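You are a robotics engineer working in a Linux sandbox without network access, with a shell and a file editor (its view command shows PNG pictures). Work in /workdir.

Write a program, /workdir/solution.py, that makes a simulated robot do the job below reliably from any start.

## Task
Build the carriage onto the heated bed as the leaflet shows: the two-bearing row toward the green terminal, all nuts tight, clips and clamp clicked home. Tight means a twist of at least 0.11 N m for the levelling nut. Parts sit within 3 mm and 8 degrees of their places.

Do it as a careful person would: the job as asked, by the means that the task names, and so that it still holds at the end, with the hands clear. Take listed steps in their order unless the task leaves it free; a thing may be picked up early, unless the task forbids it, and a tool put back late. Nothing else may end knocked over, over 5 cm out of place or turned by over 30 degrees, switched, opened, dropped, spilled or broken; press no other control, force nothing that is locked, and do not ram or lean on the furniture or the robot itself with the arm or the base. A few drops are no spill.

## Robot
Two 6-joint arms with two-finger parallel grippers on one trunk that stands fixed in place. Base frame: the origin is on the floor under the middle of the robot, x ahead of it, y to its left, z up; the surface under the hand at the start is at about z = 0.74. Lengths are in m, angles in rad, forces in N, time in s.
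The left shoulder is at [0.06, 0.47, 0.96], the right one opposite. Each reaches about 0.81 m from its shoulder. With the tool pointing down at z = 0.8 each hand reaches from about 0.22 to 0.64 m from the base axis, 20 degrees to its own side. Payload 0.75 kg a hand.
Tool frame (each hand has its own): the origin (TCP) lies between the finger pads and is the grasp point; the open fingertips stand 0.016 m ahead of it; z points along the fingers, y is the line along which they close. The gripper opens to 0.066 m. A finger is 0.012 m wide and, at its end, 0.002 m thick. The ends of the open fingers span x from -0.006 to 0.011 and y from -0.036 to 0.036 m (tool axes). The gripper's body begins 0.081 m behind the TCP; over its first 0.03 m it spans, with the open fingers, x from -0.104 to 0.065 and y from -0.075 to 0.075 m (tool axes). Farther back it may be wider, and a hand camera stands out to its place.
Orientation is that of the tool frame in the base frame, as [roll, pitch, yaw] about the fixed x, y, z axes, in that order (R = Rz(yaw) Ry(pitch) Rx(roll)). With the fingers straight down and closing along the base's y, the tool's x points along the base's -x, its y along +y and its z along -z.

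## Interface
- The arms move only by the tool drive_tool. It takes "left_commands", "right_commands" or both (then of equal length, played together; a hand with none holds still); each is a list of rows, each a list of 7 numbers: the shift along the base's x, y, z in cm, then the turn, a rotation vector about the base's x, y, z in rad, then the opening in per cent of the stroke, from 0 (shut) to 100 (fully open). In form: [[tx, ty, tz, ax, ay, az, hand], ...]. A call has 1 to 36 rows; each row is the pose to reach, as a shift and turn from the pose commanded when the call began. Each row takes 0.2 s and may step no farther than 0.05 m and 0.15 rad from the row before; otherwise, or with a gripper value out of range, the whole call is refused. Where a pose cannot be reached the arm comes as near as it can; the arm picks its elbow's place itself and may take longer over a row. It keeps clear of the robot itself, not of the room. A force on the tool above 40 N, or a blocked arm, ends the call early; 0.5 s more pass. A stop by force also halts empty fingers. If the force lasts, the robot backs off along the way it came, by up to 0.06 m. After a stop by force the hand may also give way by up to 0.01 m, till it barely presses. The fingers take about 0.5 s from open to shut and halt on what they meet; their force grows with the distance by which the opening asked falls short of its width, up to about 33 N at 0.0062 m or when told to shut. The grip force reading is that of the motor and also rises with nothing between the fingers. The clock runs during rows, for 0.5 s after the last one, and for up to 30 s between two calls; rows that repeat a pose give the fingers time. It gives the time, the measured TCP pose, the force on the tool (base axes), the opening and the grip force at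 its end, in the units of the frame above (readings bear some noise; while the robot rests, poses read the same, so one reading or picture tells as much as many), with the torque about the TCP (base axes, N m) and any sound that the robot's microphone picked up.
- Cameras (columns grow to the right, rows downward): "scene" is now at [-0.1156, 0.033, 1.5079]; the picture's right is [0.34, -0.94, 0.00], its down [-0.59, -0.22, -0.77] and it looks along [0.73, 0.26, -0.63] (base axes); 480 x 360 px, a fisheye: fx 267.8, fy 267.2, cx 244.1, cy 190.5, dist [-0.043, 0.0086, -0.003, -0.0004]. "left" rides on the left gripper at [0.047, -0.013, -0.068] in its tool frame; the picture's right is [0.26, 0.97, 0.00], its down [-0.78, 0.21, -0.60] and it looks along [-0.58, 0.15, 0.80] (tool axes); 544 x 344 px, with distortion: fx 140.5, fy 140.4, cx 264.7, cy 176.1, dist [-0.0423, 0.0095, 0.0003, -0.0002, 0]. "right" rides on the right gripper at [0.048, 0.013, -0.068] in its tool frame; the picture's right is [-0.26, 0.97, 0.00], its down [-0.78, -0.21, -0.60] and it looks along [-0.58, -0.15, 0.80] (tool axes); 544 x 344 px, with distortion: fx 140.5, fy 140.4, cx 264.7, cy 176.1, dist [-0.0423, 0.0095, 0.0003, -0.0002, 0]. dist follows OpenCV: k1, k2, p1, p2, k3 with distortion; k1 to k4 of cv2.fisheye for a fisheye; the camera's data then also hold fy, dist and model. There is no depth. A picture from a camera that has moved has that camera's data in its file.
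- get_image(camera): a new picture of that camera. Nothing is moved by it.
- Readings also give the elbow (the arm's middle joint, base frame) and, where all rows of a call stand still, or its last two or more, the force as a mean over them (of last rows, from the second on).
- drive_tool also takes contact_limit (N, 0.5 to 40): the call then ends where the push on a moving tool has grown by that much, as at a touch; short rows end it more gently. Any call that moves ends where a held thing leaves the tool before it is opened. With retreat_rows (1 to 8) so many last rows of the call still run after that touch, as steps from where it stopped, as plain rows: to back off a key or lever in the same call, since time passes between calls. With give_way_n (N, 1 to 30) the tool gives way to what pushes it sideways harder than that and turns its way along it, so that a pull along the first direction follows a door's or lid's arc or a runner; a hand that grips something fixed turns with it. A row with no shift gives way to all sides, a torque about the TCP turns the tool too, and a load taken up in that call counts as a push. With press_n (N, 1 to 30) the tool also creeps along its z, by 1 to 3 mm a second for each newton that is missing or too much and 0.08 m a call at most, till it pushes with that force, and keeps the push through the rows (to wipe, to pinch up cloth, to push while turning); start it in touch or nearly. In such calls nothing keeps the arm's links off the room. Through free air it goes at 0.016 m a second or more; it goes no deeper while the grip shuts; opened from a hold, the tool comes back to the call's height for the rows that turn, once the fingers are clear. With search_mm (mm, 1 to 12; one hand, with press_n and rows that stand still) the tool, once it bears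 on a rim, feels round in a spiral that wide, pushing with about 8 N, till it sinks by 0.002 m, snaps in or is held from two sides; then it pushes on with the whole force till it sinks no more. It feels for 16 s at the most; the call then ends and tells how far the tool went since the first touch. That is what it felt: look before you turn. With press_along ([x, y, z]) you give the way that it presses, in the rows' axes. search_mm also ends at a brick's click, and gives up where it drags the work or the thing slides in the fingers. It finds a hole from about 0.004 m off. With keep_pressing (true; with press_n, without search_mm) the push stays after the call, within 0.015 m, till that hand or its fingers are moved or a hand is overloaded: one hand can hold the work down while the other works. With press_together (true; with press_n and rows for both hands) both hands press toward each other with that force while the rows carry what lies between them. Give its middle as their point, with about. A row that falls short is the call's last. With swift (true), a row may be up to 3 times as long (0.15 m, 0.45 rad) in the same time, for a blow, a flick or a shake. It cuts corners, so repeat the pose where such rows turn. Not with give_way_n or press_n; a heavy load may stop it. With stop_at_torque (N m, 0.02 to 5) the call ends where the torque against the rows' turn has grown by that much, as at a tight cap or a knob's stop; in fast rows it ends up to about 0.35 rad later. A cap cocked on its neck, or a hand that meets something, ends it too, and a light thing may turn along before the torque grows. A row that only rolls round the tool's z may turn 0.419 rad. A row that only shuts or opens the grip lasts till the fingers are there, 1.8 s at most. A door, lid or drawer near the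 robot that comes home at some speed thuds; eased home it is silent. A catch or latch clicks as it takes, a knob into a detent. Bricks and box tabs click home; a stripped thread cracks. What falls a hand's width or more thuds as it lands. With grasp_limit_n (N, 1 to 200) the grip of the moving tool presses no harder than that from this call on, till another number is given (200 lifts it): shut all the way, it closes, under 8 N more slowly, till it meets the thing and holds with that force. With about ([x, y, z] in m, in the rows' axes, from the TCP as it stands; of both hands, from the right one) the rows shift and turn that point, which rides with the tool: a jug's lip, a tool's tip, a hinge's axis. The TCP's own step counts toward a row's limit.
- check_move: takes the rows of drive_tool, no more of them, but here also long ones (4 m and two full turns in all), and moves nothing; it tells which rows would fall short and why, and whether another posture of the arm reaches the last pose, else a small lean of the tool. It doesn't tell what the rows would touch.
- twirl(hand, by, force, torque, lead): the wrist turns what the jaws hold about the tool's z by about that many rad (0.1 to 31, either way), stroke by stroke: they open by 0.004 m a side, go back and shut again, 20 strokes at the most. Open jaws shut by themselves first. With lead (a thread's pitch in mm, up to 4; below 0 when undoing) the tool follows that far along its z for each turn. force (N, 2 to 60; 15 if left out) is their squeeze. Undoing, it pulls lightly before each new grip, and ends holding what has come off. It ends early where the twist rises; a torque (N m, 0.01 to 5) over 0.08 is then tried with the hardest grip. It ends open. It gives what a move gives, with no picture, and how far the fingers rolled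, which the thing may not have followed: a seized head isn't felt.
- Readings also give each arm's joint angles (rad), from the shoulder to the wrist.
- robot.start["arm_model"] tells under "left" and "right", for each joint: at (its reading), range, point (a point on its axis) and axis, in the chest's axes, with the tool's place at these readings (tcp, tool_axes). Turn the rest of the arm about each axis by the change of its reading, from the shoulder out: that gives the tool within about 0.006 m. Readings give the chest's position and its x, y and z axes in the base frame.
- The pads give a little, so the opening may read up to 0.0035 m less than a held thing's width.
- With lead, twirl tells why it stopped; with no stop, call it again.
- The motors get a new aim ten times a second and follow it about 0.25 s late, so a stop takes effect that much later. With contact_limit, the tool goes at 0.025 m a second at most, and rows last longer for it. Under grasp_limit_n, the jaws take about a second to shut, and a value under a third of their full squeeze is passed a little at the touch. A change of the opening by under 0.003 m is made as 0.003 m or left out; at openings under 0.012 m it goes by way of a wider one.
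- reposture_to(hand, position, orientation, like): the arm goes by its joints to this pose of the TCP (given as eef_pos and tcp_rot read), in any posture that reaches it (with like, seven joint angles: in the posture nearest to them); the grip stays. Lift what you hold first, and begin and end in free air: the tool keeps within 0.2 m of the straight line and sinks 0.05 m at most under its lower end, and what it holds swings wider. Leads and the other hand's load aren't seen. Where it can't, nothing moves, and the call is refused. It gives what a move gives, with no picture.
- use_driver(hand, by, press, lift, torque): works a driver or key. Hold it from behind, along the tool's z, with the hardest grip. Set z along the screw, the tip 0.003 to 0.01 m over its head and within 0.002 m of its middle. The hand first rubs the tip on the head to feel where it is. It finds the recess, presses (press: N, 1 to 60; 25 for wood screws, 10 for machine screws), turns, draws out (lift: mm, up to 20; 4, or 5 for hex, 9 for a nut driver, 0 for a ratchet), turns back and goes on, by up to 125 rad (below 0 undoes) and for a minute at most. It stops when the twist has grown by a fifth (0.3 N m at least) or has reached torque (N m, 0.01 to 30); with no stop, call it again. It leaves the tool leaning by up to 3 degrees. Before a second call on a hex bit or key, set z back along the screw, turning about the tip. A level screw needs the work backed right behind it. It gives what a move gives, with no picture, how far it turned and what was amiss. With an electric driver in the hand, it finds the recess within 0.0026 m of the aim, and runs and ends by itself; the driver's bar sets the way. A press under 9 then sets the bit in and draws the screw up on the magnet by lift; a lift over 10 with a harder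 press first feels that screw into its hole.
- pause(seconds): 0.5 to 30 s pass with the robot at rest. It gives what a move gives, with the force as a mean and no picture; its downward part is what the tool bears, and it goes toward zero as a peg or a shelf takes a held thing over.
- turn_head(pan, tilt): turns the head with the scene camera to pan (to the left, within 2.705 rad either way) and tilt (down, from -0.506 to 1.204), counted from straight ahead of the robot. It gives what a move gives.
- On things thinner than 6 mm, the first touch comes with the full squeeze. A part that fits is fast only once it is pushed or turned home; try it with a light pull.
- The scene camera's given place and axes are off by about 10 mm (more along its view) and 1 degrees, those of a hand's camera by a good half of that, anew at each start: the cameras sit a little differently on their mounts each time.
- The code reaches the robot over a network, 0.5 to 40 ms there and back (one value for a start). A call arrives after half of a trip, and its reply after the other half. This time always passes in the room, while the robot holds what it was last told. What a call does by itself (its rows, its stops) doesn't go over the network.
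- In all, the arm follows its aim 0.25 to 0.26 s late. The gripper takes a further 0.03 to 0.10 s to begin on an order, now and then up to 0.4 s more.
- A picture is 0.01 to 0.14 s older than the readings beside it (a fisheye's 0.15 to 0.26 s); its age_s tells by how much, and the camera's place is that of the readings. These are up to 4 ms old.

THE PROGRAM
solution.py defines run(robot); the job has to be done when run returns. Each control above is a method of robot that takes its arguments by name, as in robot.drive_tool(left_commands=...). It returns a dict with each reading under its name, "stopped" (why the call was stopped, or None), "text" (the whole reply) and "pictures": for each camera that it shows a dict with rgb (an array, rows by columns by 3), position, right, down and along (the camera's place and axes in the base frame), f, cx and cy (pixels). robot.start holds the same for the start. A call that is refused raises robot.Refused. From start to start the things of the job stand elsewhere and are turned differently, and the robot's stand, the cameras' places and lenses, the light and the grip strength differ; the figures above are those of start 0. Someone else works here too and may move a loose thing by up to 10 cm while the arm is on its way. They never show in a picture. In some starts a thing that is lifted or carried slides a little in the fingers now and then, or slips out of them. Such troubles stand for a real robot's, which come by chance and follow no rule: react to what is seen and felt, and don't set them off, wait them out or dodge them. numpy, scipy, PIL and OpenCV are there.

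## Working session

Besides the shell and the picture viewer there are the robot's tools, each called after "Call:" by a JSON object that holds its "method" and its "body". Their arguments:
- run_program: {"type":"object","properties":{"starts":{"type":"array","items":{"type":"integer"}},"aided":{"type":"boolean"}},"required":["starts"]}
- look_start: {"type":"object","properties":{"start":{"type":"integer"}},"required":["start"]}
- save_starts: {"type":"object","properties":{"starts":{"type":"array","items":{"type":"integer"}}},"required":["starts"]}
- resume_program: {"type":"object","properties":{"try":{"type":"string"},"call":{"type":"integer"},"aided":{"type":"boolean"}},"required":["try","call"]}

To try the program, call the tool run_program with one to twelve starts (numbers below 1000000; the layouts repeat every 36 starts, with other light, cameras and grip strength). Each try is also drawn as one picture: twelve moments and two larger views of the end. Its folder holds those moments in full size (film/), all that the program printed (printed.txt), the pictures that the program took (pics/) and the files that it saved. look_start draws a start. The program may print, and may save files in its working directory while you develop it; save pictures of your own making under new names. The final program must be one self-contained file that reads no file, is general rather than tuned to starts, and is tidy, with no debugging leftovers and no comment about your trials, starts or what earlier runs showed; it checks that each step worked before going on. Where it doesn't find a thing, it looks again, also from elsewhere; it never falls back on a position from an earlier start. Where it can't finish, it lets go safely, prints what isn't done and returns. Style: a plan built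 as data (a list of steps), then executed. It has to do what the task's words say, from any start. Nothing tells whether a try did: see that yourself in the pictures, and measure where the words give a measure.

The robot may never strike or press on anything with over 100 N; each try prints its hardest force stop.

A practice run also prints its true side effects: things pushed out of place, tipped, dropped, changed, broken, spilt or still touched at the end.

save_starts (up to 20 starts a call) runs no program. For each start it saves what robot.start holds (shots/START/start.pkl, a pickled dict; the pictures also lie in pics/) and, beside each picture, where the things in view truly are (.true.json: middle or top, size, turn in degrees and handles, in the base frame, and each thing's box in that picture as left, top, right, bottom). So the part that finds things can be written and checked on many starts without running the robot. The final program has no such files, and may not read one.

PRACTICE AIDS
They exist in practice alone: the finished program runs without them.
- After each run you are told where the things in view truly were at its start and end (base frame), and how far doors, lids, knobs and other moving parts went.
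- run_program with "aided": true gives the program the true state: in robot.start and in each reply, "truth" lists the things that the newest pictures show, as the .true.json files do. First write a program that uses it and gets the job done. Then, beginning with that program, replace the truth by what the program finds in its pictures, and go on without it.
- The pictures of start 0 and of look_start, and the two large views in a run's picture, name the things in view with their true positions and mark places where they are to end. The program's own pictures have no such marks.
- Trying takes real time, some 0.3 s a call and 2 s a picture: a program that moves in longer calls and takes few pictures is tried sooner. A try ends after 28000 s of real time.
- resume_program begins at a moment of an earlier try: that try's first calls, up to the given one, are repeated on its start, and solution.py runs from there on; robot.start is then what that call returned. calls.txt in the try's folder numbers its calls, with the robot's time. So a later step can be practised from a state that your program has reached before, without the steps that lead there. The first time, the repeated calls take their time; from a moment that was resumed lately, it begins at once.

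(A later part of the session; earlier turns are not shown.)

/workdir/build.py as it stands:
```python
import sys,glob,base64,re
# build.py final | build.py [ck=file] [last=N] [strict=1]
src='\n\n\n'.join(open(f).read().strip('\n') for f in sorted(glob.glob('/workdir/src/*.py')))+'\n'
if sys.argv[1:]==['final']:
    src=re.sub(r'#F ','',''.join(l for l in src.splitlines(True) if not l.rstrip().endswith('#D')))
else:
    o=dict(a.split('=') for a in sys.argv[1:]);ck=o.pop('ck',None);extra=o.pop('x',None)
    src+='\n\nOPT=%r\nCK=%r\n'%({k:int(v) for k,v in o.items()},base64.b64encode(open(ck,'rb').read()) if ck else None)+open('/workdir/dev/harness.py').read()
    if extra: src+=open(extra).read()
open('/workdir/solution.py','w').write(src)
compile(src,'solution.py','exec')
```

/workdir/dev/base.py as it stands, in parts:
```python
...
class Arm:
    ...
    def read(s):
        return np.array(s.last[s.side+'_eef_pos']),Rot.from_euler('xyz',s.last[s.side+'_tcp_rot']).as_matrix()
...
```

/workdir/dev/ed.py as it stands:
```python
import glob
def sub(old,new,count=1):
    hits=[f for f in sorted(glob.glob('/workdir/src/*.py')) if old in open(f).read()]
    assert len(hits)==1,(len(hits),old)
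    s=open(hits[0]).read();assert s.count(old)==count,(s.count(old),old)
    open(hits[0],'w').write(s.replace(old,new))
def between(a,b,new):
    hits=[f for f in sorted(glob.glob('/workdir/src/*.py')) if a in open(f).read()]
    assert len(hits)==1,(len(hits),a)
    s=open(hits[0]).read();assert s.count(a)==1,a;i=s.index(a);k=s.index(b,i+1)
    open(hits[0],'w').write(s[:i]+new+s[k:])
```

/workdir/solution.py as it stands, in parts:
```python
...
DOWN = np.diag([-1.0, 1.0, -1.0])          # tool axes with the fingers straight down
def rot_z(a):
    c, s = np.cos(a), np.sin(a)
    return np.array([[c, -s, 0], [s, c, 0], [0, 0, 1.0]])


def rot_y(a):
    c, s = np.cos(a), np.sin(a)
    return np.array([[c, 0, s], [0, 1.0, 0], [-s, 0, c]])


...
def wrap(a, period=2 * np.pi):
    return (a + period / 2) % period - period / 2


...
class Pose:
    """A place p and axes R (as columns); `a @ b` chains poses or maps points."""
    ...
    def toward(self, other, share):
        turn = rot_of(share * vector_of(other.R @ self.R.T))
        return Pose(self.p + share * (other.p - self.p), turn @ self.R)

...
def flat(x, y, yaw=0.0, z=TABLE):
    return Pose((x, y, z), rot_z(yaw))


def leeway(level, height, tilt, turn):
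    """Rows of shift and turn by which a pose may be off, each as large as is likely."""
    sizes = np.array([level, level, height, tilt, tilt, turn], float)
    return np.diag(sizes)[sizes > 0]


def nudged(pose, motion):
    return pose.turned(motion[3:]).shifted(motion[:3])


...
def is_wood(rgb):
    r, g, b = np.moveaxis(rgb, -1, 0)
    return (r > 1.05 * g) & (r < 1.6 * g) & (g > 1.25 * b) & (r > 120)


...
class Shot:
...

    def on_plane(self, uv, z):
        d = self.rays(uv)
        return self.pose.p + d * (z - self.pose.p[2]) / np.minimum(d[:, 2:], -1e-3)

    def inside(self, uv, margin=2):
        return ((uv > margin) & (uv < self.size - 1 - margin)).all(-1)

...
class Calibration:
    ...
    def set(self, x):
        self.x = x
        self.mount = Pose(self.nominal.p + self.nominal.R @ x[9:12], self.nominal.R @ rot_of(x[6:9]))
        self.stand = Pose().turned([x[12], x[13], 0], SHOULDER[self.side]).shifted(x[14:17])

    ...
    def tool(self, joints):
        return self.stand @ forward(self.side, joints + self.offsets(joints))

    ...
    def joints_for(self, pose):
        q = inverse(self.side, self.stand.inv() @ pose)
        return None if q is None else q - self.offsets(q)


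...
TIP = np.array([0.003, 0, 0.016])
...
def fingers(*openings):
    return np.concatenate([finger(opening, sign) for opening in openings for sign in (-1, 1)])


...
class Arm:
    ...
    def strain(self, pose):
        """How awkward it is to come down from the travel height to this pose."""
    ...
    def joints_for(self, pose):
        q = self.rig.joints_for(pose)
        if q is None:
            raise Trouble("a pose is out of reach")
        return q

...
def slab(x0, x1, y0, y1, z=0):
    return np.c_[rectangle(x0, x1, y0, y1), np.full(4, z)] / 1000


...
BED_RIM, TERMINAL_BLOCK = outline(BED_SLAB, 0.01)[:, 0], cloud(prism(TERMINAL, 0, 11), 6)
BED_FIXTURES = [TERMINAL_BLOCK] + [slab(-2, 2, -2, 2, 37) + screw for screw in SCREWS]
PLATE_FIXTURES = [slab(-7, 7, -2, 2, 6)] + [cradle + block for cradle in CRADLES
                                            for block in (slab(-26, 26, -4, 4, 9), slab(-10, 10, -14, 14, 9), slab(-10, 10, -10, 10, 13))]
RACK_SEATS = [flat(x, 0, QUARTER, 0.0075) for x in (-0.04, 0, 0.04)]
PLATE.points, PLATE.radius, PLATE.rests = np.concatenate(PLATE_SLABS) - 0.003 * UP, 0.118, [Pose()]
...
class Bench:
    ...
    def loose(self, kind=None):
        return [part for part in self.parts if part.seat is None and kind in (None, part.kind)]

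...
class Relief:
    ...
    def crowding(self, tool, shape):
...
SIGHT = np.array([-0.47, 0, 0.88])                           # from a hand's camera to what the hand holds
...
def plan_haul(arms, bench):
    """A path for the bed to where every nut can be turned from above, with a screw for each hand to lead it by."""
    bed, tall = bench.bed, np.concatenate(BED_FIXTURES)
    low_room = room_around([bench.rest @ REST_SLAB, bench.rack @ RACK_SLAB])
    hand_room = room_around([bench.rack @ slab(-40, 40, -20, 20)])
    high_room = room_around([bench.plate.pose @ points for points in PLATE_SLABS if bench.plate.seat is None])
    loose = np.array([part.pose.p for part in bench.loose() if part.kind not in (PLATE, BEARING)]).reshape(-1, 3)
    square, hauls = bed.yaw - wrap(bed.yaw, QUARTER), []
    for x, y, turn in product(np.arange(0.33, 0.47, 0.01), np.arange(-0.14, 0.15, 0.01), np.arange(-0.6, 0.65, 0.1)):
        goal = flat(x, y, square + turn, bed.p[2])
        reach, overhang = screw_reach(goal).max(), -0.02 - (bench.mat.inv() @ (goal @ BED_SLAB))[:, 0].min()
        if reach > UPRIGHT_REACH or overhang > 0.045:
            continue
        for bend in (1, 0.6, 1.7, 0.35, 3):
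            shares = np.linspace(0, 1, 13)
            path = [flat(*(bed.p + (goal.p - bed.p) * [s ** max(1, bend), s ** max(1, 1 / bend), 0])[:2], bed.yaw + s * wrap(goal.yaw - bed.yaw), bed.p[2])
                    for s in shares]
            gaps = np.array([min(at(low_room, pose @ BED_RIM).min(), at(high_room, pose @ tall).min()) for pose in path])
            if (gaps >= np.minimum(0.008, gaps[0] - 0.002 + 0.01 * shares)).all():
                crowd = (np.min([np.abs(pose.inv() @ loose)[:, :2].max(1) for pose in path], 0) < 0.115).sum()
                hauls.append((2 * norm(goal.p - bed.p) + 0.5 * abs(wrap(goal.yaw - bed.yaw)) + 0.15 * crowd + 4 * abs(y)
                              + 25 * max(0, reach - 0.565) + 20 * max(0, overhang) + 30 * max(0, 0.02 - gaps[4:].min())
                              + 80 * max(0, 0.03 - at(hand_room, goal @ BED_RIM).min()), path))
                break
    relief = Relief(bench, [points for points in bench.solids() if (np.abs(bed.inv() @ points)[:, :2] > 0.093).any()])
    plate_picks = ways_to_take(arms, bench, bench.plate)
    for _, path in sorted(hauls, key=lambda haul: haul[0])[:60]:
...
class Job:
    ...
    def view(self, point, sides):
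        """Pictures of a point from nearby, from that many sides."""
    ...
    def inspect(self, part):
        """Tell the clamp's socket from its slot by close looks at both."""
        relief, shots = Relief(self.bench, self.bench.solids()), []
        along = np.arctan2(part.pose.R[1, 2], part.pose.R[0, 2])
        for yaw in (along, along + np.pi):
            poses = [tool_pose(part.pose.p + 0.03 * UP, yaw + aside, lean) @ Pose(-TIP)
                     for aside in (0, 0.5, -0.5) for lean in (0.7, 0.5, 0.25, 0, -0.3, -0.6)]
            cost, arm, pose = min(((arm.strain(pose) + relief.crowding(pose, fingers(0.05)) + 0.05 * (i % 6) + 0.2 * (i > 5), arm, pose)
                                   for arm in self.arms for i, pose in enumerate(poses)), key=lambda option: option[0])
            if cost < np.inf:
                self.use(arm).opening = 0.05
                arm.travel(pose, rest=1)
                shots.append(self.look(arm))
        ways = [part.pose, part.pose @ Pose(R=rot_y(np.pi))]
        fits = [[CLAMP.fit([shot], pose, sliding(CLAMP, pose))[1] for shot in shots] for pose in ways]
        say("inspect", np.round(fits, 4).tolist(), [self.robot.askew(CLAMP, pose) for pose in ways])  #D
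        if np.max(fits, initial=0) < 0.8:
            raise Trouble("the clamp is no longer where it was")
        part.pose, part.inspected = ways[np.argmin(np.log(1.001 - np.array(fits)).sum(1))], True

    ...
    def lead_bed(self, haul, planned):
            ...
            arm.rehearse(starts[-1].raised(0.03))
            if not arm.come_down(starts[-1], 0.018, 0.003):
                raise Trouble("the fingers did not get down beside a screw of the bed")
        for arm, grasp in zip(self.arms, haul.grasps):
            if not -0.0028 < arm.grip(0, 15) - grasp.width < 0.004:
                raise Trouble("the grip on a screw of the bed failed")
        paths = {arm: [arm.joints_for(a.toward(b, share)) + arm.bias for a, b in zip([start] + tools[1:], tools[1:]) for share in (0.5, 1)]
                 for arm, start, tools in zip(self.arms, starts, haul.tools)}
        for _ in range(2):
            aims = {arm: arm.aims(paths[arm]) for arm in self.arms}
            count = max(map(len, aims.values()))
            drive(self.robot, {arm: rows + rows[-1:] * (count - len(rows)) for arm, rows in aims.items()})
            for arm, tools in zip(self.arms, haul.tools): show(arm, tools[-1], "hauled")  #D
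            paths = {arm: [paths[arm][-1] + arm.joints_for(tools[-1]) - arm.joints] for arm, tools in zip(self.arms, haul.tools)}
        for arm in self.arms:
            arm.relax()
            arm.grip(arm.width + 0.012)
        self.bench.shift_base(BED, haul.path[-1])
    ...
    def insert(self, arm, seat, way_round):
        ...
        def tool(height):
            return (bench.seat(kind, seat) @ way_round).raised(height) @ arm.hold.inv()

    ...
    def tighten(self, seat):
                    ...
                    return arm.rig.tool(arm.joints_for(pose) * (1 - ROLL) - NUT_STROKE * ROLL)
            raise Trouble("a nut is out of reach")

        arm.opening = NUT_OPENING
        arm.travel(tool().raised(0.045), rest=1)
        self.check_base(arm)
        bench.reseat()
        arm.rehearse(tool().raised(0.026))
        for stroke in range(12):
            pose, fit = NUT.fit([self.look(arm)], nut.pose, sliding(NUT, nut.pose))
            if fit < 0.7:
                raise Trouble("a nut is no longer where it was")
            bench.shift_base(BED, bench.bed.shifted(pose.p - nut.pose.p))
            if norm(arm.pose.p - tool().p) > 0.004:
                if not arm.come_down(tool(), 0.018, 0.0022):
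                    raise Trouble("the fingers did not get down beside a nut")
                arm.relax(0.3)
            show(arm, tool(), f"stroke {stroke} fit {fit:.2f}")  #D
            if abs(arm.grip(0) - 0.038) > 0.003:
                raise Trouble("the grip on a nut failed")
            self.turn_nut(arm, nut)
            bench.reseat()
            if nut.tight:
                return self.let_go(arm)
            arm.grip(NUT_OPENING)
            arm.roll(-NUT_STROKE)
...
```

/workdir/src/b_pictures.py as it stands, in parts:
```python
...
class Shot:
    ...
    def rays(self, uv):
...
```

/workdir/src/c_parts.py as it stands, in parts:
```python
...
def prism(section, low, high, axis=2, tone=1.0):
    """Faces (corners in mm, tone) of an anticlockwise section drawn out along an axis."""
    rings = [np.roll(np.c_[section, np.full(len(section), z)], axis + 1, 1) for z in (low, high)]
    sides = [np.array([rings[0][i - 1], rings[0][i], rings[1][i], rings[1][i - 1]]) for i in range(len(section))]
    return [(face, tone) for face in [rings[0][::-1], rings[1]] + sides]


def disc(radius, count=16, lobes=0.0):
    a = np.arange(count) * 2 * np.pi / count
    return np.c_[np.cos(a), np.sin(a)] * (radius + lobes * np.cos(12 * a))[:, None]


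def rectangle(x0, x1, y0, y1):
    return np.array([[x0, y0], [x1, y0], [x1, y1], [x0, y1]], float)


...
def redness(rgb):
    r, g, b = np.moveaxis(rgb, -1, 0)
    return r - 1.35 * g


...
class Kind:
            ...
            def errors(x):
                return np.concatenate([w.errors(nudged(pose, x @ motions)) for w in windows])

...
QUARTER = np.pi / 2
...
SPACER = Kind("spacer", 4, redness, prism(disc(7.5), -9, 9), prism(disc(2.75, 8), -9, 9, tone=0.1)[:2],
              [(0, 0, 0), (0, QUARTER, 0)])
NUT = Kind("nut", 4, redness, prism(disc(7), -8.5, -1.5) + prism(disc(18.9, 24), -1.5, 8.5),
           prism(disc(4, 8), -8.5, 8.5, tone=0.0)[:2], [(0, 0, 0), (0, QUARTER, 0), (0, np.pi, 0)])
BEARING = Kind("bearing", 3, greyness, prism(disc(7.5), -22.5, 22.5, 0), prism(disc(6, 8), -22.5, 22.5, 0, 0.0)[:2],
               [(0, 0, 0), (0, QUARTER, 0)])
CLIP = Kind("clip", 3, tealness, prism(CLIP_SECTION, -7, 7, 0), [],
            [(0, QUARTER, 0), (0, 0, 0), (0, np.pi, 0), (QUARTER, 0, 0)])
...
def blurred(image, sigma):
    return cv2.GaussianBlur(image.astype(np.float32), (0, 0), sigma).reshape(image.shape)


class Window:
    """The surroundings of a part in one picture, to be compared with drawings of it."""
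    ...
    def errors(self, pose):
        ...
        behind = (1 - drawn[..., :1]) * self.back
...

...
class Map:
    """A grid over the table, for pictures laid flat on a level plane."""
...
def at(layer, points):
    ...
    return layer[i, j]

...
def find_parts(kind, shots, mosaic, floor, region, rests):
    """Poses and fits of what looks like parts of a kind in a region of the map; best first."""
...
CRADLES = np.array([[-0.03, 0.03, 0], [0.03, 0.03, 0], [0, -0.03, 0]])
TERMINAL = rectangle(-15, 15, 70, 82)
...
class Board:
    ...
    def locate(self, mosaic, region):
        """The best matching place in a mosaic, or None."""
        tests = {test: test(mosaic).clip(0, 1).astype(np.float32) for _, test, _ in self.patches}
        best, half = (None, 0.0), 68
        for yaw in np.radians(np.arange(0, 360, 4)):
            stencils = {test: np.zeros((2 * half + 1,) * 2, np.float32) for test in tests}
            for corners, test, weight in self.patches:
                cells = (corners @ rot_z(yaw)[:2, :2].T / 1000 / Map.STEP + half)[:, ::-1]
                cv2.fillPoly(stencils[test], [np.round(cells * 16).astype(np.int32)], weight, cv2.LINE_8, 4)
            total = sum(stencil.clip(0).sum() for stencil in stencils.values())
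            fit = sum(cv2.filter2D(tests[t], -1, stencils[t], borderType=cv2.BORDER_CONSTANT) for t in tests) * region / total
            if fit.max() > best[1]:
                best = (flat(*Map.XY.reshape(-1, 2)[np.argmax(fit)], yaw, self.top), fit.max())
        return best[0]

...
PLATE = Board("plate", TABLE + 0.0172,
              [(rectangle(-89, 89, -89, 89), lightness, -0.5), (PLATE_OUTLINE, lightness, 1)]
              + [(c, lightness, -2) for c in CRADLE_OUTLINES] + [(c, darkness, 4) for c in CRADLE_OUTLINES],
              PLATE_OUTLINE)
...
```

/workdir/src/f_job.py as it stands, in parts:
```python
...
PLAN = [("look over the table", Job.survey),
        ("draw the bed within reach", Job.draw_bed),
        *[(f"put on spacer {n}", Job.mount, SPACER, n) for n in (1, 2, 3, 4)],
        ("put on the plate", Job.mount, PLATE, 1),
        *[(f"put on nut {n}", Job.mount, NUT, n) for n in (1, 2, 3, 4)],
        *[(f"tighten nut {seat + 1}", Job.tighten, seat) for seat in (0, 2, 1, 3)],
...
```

```bash
cd /workdir && python3 build.py final && wc solution.py && (python3 -m pyflakes solution.py || true) 2>&1 | head; awk 'length>120' solution.py | wc -l; awk 'length>130 {print FNR": "length}' solution.py | wc -l; python3 - <<'E'
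import ast,re,collections
s=open('/workdir/solution.py').read();t=ast.parse(s)
names=collections.Counter(re.findall(r'[A-Za-z_][A-Za-z_0-9]*',s))
defs=set()
for n in ast.walk(t):
    if isinstance(n,(ast.FunctionDef,ast.ClassDef)): defs.add(n.name)
    if isinstance(n,ast.Name) and isinstance(n.ctx,ast.Store): defs.add(n.id)
    if isinstance(n,ast.Attribute) and isinstance(n.ctx,ast.Store): defs.add(n.attr)
    if isinstance(n,ast.arg): defs.add(n.arg)
    if isinstance(n,ast.alias): defs.add(n.asname or n.name)
print([d for d in defs if names[d]<2])
for f in ast.walk(t):
    if isinstance(f,ast.FunctionDef):
        st={n.id for n in ast.walk(f) if isinstance(n,ast.Name) and isinstance(n.ctx,ast.Store)}|{a.arg for a in f.args.args}
        ld={n.id for n in ast.walk(f) if isinstance(n,ast.Name) and isinstance(n.ctx,ast.Load)}
        u=st-ld-{'_','self'}
        if u: print(f.name,u)
E
awk 'length>120 {print FNR": "$0}' solution.py
```

```text
 2000 12094 98464 solution.py
python3.13: No module named pyflakes
19
4
['__matmul__', 'on_plane']
redness {'b'}
tighten {'stroke'}
503:         shades = np.eye(len(faces)) if colour is greyness else np.c_[np.ones(len(faces)), self.normals] * np.c_[list(tones)]
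521:             windows = [w for w in (Window(self, s, nudged(pose, x @ motions), blur, margin) for s in shots) if w.shown > 0.3]
548:              prism(rectangle(-9, 9, -3.5, 3.5), -9, 0, tone=0.4)[:1] + prism(rectangle(-15, 15, -1.5, 1.5), 0, 9, tone=0.4)[1:2]
597:         return (self.energy / self.scale ** 2 - (self.errors(pose) ** 2).sum()) / max(self.energy / self.scale ** 2, 0.7)
721:             fit = sum(cv2.filter2D(tests[t], -1, stencils[t], borderType=cv2.BORDER_CONSTANT) for t in tests) * region / total
770:             [(rectangle(-96, 96, -96, 96), darkness, -1), (rectangle(-90, 90, -90, 90), darkness, 1), (TERMINAL, greenness, 10)],
1049:     tools = [Pose((0, aside, height), closing @ rot_y(-lean) @ DOWN) @ Pose([0, 0, depth(lean)] - TIP) for lean in leans]
1110:                                             for block in (slab(-26, 26, -4, 4, 9), slab(-10, 10, -14, 14, 9), slab(-10, 10, -10, 10, 13))]
1266:         slant = (2 if kind is PLATE else 0.5) * (1 - tool.R[2, 2] ** 2) + 0.6 * mounting * (1 - (tool.R[2] @ SIGHT) ** 2)
1399:             path = [flat(*(bed.p + (goal.p - bed.p) * [s ** max(1, bend), s ** max(1, 1 / bend), 0])[:2], bed.yaw + s * wrap(goal.yaw - bed.yaw), bed.p[2])
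1401:             gaps = np.array([min(at(low_room, pose @ BED_RIM).min(), at(high_room, pose @ tall).min()) for pose in path])
1453:             odds *= np.prod((1 + ((self.misfits - level) / 0.0005) ** 2 / 5) ** -3, 0) / (1 + (level / 0.0014) ** 2) ** 2
1597:             region = (x > -0.04) & ((x < 0.39) | (x < 0.55) & (blurred(is_wood(mosaic), 10) > 0.3)) & (bench.clutter == 0)
1602:                 found = find_parts(kind, shots, mosaic, floor, where, kind.rests if thorough or bench.handled else kind.rests[:1])
1630:             cost, arm, pose = min(((arm.strain(pose) + relief.crowding(pose, fingers(0.05)) + 0.05 * (i % 6) + 0.2 * (i > 5), arm, pose)
1693:             alike = [other.body for other in self.bench.loose() if other is not part and other.kind in (NUT, SPACER, CLIP)]
1762:         paths = {arm: [arm.joints_for(a.toward(b, share)) + arm.bias for a, b in zip([start] + tools[1:], tools[1:]) for share in (0.5, 1)]
1768:             paths = {arm: [paths[arm][-1] + arm.joints_for(tools[-1]) - arm.joints] for arm, tools in zip(self.arms, haul.tools)}
1875:         pose, fit = kind.fit([shot], part.pose, leeway(0.003, 0.001, 0, 0.02) if kind is PLATE else leeway(0.004, 0, 0, 0))
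```

```bash
cd /workdir && grep -n "on_plane" -r dev/*.py src | head -5; sed -n '/    def marks/,/    def shown/p' src/c_parts.py; cat > /tmp/e1.py <<'E'
import sys;sys.path.insert(0,'/workdir/dev')
from ed import *
between('    def on_plane(self','    def inside(self','')
sub('''    r, g, b = np.moveaxis(rgb, -1, 0)
    return r - 1.35 * g''','''    return rgb[..., 0] - 1.35 * rgb[..., 1]''')
sub('''        shades = np.eye(len(faces)) if colour is greyness else np.c_[np.ones(len(faces)), self.normals] * np.c_[list(tones)]
''','''        matte = np.c_[np.ones(len(faces)), self.normals] * np.c_[list(tones)]
        shades = np.eye(len(faces)) if colour is greyness else matte
''')
sub('''            windows = [w for w in (Window(self, s, nudged(pose, x @ motions), blur, margin) for s in shots) if w.shown > 0.3]
''','''            windows = [Window(self, shot, nudged(pose, x @ motions), blur, margin) for shot in shots]
            windows = [window for window in windows if window.shown > 0.3]
''')
sub('''             prism(rectangle(-9, 9, -3.5, 3.5), -9, 0, tone=0.4)[:1] + prism(rectangle(-15, 15, -1.5, 1.5), 0, 9, tone=0.4)[1:2]
''','''             prism(rectangle(-9, 9, -3.5, 3.5), -9, 0, tone=0.4)[:1]
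             + prism(rectangle(-15, 15, -1.5, 1.5), 0, 9, tone=0.4)[1:2]
''')
sub('''        return (self.energy / self.scale ** 2 - (self.errors(pose) ** 2).sum()) / max(self.energy / self.scale ** 2, 0.7)
''','''        unexplained = self.energy / self.scale ** 2
        return (unexplained - (self.errors(pose) ** 2).sum()) / max(unexplained, 0.7)
''')
sub('''            fit = sum(cv2.filter2D(tests[t], -1, stencils[t], borderType=cv2.BORDER_CONSTANT) for t in tests) * region / total
''','''            fit = sum(cv2.filter2D(tests[t], -1, stencils[t], borderType=cv2.BORDER_CONSTANT) for t in tests)
            fit = fit * region / total
''')
sub('''                cells = (corners @ rot_z(yaw)[:2, :2].T / 1000 / Map.STEP + half)[:, ::-1]
                cv2.fillPoly(stencils[test], [np.round(cells * 16).astype(np.int32)], weight, cv2.LINE_8, 4)
''','''                patch = (corners @ rot_z(yaw)[:2, :2].T / 1000 / Map.STEP + half)[:, ::-1]
                cv2.fillPoly(stencils[test], [np.round(patch * 16).astype(np.int32)], weight, cv2.LINE_8, 4)
''')
sub('''            [(rectangle(-96, 96, -96, 96), darkness, -1), (rectangle(-90, 90, -90, 90), darkness, 1), (TERMINAL, greenness, 10)],
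''','''            [(rectangle(-96, 96, -96, 96), darkness, -1), (rectangle(-90, 90, -90, 90), darkness, 1),
             (TERMINAL, greenness, 10)],
''')
sub('''    tools = [Pose((0, aside, height), closing @ rot_y(-lean) @ DOWN) @ Pose([0, 0, depth(lean)] - TIP) for lean in leans]
''','''    tools = [Pose((0, aside, height), closing @ rot_y(-lean) @ DOWN) @ Pose([0, 0, depth(lean)] - TIP)
             for lean in leans]
''')
between('PLATE_FIXTURES = [slab','RACK_SEATS =','''CRADLE_BLOCKS = [slab(-26, 26, -4, 4, 9), slab(-10, 10, -14, 14, 9), slab(-10, 10, -10, 10, 13)]
PLATE_FIXTURES = [slab(-7, 7, -2, 2, 6)] + [cradle + block for cradle in CRADLES for block in CRADLE_BLOCKS]
''')
sub('''        slant = (2 if kind is PLATE else 0.5) * (1 - tool.R[2, 2] ** 2) + 0.6 * mounting * (1 - (tool.R[2] @ SIGHT) ** 2)
        slant += 2.5 * (mounting and kind is BEARING and -tool.R[2, 2] < 0.9)
''','''        slant = (2 if kind is PLATE else 0.5) * (1 - tool.R[2, 2] ** 2)
        if mounting:
            slant += 0.6 * (1 - (tool.R[2] @ SIGHT) ** 2) + 2.5 * (kind is BEARING and -tool.R[2, 2] < 0.9)
''')
between('''            shares = np.linspace(0, 1, 13)''','''            if (gaps >=''','''            path = [flat(*(bed.p + (goal.p - bed.p) * [s ** max(1, bend), s ** max(1, 1 / bend), 0])[:2],
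                         bed.yaw + s * wrap(goal.yaw - bed.yaw), bed.p[2]) for s in shares]
            gaps = np.array([min(at(low_room, pose @ BED_RIM).min(), at(high_room, pose @ tall).min())
                             for pose in path])
''')
sub('''    square, hauls = bed.yaw - wrap(bed.yaw, QUARTER), []
''','''    square, shares, hauls = bed.yaw - wrap(bed.yaw, QUARTER), np.linspace(0, 1, 13), []
''')
sub('''            odds *= np.prod((1 + ((self.misfits - level) / 0.0005) ** 2 / 5) ** -3, 0) / (1 + (level / 0.0014) ** 2) ** 2
''','''            odds *= np.prod((1 + ((self.misfits - level) / 0.0005) ** 2 / 5) ** -3, 0)
            odds /= (1 + (level / 0.0014) ** 2) ** 2
''')
sub('''            region = (x > -0.04) & ((x < 0.39) | (x < 0.55) & (blurred(is_wood(mosaic), 10) > 0.3)) & (bench.clutter == 0)
''','''            bare = blurred(is_wood(mosaic), 10) > 0.3
            region = (x > -0.04) & ((x < 0.39) | (x < 0.55) & bare) & (bench.clutter == 0)
''')
sub('''                found = find_parts(kind, shots, mosaic, floor, where, kind.rests if thorough or bench.handled else kind.rests[:1])
''','''                rests = kind.rests if thorough or bench.handled else kind.rests[:1]
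                found = find_parts(kind, shots, mosaic, floor, where, rests)
''')
between('''            cost, arm, pose = min(((arm.strain(pose) + relief.crowding(pose, fingers(0.05))''','''            if cost < np.inf:''','''            views = [(arm.strain(pose) + relief.crowding(pose, fingers(0.05)) + 0.05 * (i % 6) + 0.2 * (i > 5), arm, pose)
                     for arm in self.arms for i, pose in enumerate(poses)]
            cost, arm, pose = min(views, key=lambda view: view[0])
'''.replace('''            views = [(arm.strain(pose) + relief.crowding(pose, fingers(0.05)) + 0.05 * (i % 6) + 0.2 * (i > 5), arm, pose)
                     for arm''','''            views = [(arm.strain(pose) + relief.crowding(pose, fingers(0.05)) + 0.05 * (i % 6) + 0.2 * (i > 5),
                      arm, pose) for arm'''))
sub('''            alike = [other.body for other in self.bench.loose() if other is not part and other.kind in (NUT, SPACER, CLIP)]
''','''            alike = [other.body for other in self.bench.loose()
                     if other is not part and other.kind in (NUT, SPACER, CLIP)]
''')
between('''        paths = {arm: [arm.joints_for(a.toward''','''        for _ in range(2):
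            aims = {arm''','''        paths = {arm: [arm.joints_for(a.toward(b, share)) + arm.bias
                       for a, b in zip([start] + tools[1:], tools[1:]) for share in (0.5, 1)]
                 for arm, start, tools in zip(self.arms, starts, haul.tools)}
''')
sub('''            paths = {arm: [paths[arm][-1] + arm.joints_for(tools[-1]) - arm.joints] for arm, tools in zip(self.arms, haul.tools)}
''','''            paths = {arm: [paths[arm][-1] + arm.joints_for(tools[-1]) - arm.joints]
                     for arm, tools in zip(self.arms, haul.tools)}
''')
sub('''        pose, fit = kind.fit([shot], part.pose, leeway(0.003, 0.001, 0, 0.02) if kind is PLATE else leeway(0.004, 0, 0, 0))
''','''        motions = leeway(0.003, 0.001, 0, 0.02) if kind is PLATE else leeway(0.004, 0, 0, 0)
        pose, fit = kind.fit([shot], part.pose, motions)
''')
sub('''        for stroke in range(12):''','''        for _ in range(12):''')
sub('''f"stroke {stroke} fit''','''f"stroke {_} fit''')
sub('''    a = np.arange(count) * 2 * np.pi / count
    return np.c_[np.cos(a), np.sin(a)] * (radius + lobes * np.cos(12 * a))[:, None]''','''    a = np.arange(count) * 2 * np.pi / count
    return radius * np.c_[np.cos(a), np.sin(a)]''')
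sub('def disc(radius, count=16, lobes=0.0):','def disc(radius, count=16):')
E
python3 /tmp/e1.py; python3 build.py final; awk 'length>120 {print FNR": "$0}' solution.py; grep -n "rays(" src/*.py; head -12 solution.py
```

```text
src/b_pictures.py:64:    def on_plane(self, uv, z):
    def marks(self, shot, pose, reach):
        """Where the picture shows the edges that face away from the camera or lie right under it."""
        ends, world = in_view(shot, pose, self.edges, 0.26, 3)
        outward = np.cross(world[:, 1] - world[:, 0], pose.R[:, 2])
        facing = ((shot.pose.p - world[:, 0]) * outward).sum(1) / norm(outward) / norm(shot.pose.p - world[:, 0])
        keep = shot.shows(world).all(1)
        ends, world, facing = ends[keep], world[keep], facing[keep]
        colours, offsets, normal = shot.profiles(shot.rgb, world, reach)
        response = norm(gaussian_filter1d(np.sqrt(colours + 10), 1.5, axis=1, order=1))
        inner, outer = np.roll(colours, 5, 1), np.roll(colours, -5, 1)
        response *= lightness(inner) > 0.1 if self is PLATE else ~is_table(inner) & is_table(outer)
        offset, height, _, found = peaks(response, offsets)
        weight = np.minimum(height / 0.6, 1) * np.where(facing < 0.1, 1, 0.25)
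        k = found & (height > 0.2)
        return Marks(shot, ends[k].mean(1), world[k].mean(1), offset[k], normal[k], weight[k]), ends[k]

    def shown(self, shots, pose):
src/b_pictures.py:55:    def rays(self, uv):
from collections import Counter, namedtuple
from copy import copy
from itertools import product

import cv2
import numpy as np
from scipy.ndimage import gaussian_filter1d
from scipy.optimize import linear_sum_assignment
from scipy.spatial import cKDTree
from scipy.spatial.transform import Rotation

# ---------------------------------------------------------------- geometry
```

```bash
cd /workdir && cat > /tmp/e1.py <<'E'
import sys;sys.path.insert(0,'/workdir/dev')
from ed import *
between('    def rays(self','    def inside(self','')
sub('''from collections import Counter, namedtuple
''','''"""Builds the carriage onto the heated bed: spacers, plate, nuts, bearings, clips and belt clamp.

Each arm is first gauged on the lines of the cutting mat. Parts are found by matching drawings of them to the hand
cameras' pictures. The steps are listed in PLAN at the end of the file.
"""
from collections import Counter, namedtuple
''')
E
python3 /tmp/e1.py; grep -n "\.rays(\|on_plane(" dev/*.py | cut -c1-80 | head; python3 build.py; (python3 dev/dry.py 4 24 > /tmp/dry_a.txt 2>&1 &) ; python3 dev/dry.py 23 31 2>&1 | tail; sleep 5; cat /tmp/dry_a.txt; cat dev/t_sv.py
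```

```text
dev/vis.py:23:        d=s.rays(uv); return s.t+d*((z-s.t[2])/d[:,2:3])
23 The carriage is built.
   sim s 1069 joint routes 5 gap 0.058
31 The carriage is built.
   sim s 1050 joint routes 4 gap 0.06
4 The carriage is built.
   sim s 1083 joint routes 0 gap 0.06
24 The carriage is built.
   sim s 992 joint routes 4 gap 0.044
"""offline: survey's stock on recorded tours.  args: run[:ck:lo:hi]"""
import sys;sys.path.insert(0,'/workdir/dev')
from h import *
import time
for a in sys.argv[1:]:
    run,*r=a.split(':');t0=time.time()
    job=job_of(run,int(r[0]) if r else 1);L=[]
    G['say']=lambda *x:L.append(' '.join(map(str,x)))
    if r: S=list(looks(run,job,int(r[1]),int(r[2])).values())
    else: S=sum(survey(run).values(),[]);job.bench=Bench(job.bench.mat)
    n=[0];Job.view=lambda s,p,k:(n.__setitem__(0,n[0]+1),S if k>1 else [])[1]
    job.find_boards(S);job.find_mounted(S);job.find_loose(S);b=job.bench
    print(a,'views',n[0],'missing',[k.name for k in KINDS if b.missing(k)],'mounted',len(b.mounted()),'clutter',int((b.clutter>0).sum()),f'{time.time()-t0:.0f}s',flush=True)
    if os.environ.get('V') or n[0]: print('\n'.join(l[:170] for l in L if os.environ.get('V') or l.startswith('stock') and 'seat' not in l))
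```

```bash
cd /workdir && python3 build.py && (python3 dev/t_sv.py 046_start15 046_start24 046_start28 > /tmp/a.txt 2>&1 &) ; python3 dev/t_sv.py 046_start18 046_start26 046_start9 2>&1 | grep -v "^stock"; grep -v "^stock" /tmp/a.txt
```

```text
046_start18 views 3 missing [] mounted 0 clutter 9699 17s
046_start26 views 3 missing [] mounted 0 clutter 12411 18s
046_start9 views 4 missing [] mounted 0 clutter 9618 17s
046_start15 views 5 missing [] mounted 0 clutter 10724 18s
046_start24 views 3 missing [] mounted 0 clutter 8009 18s
046_start28 views 2 missing [] mounted 0 clutter 10254 15s
```

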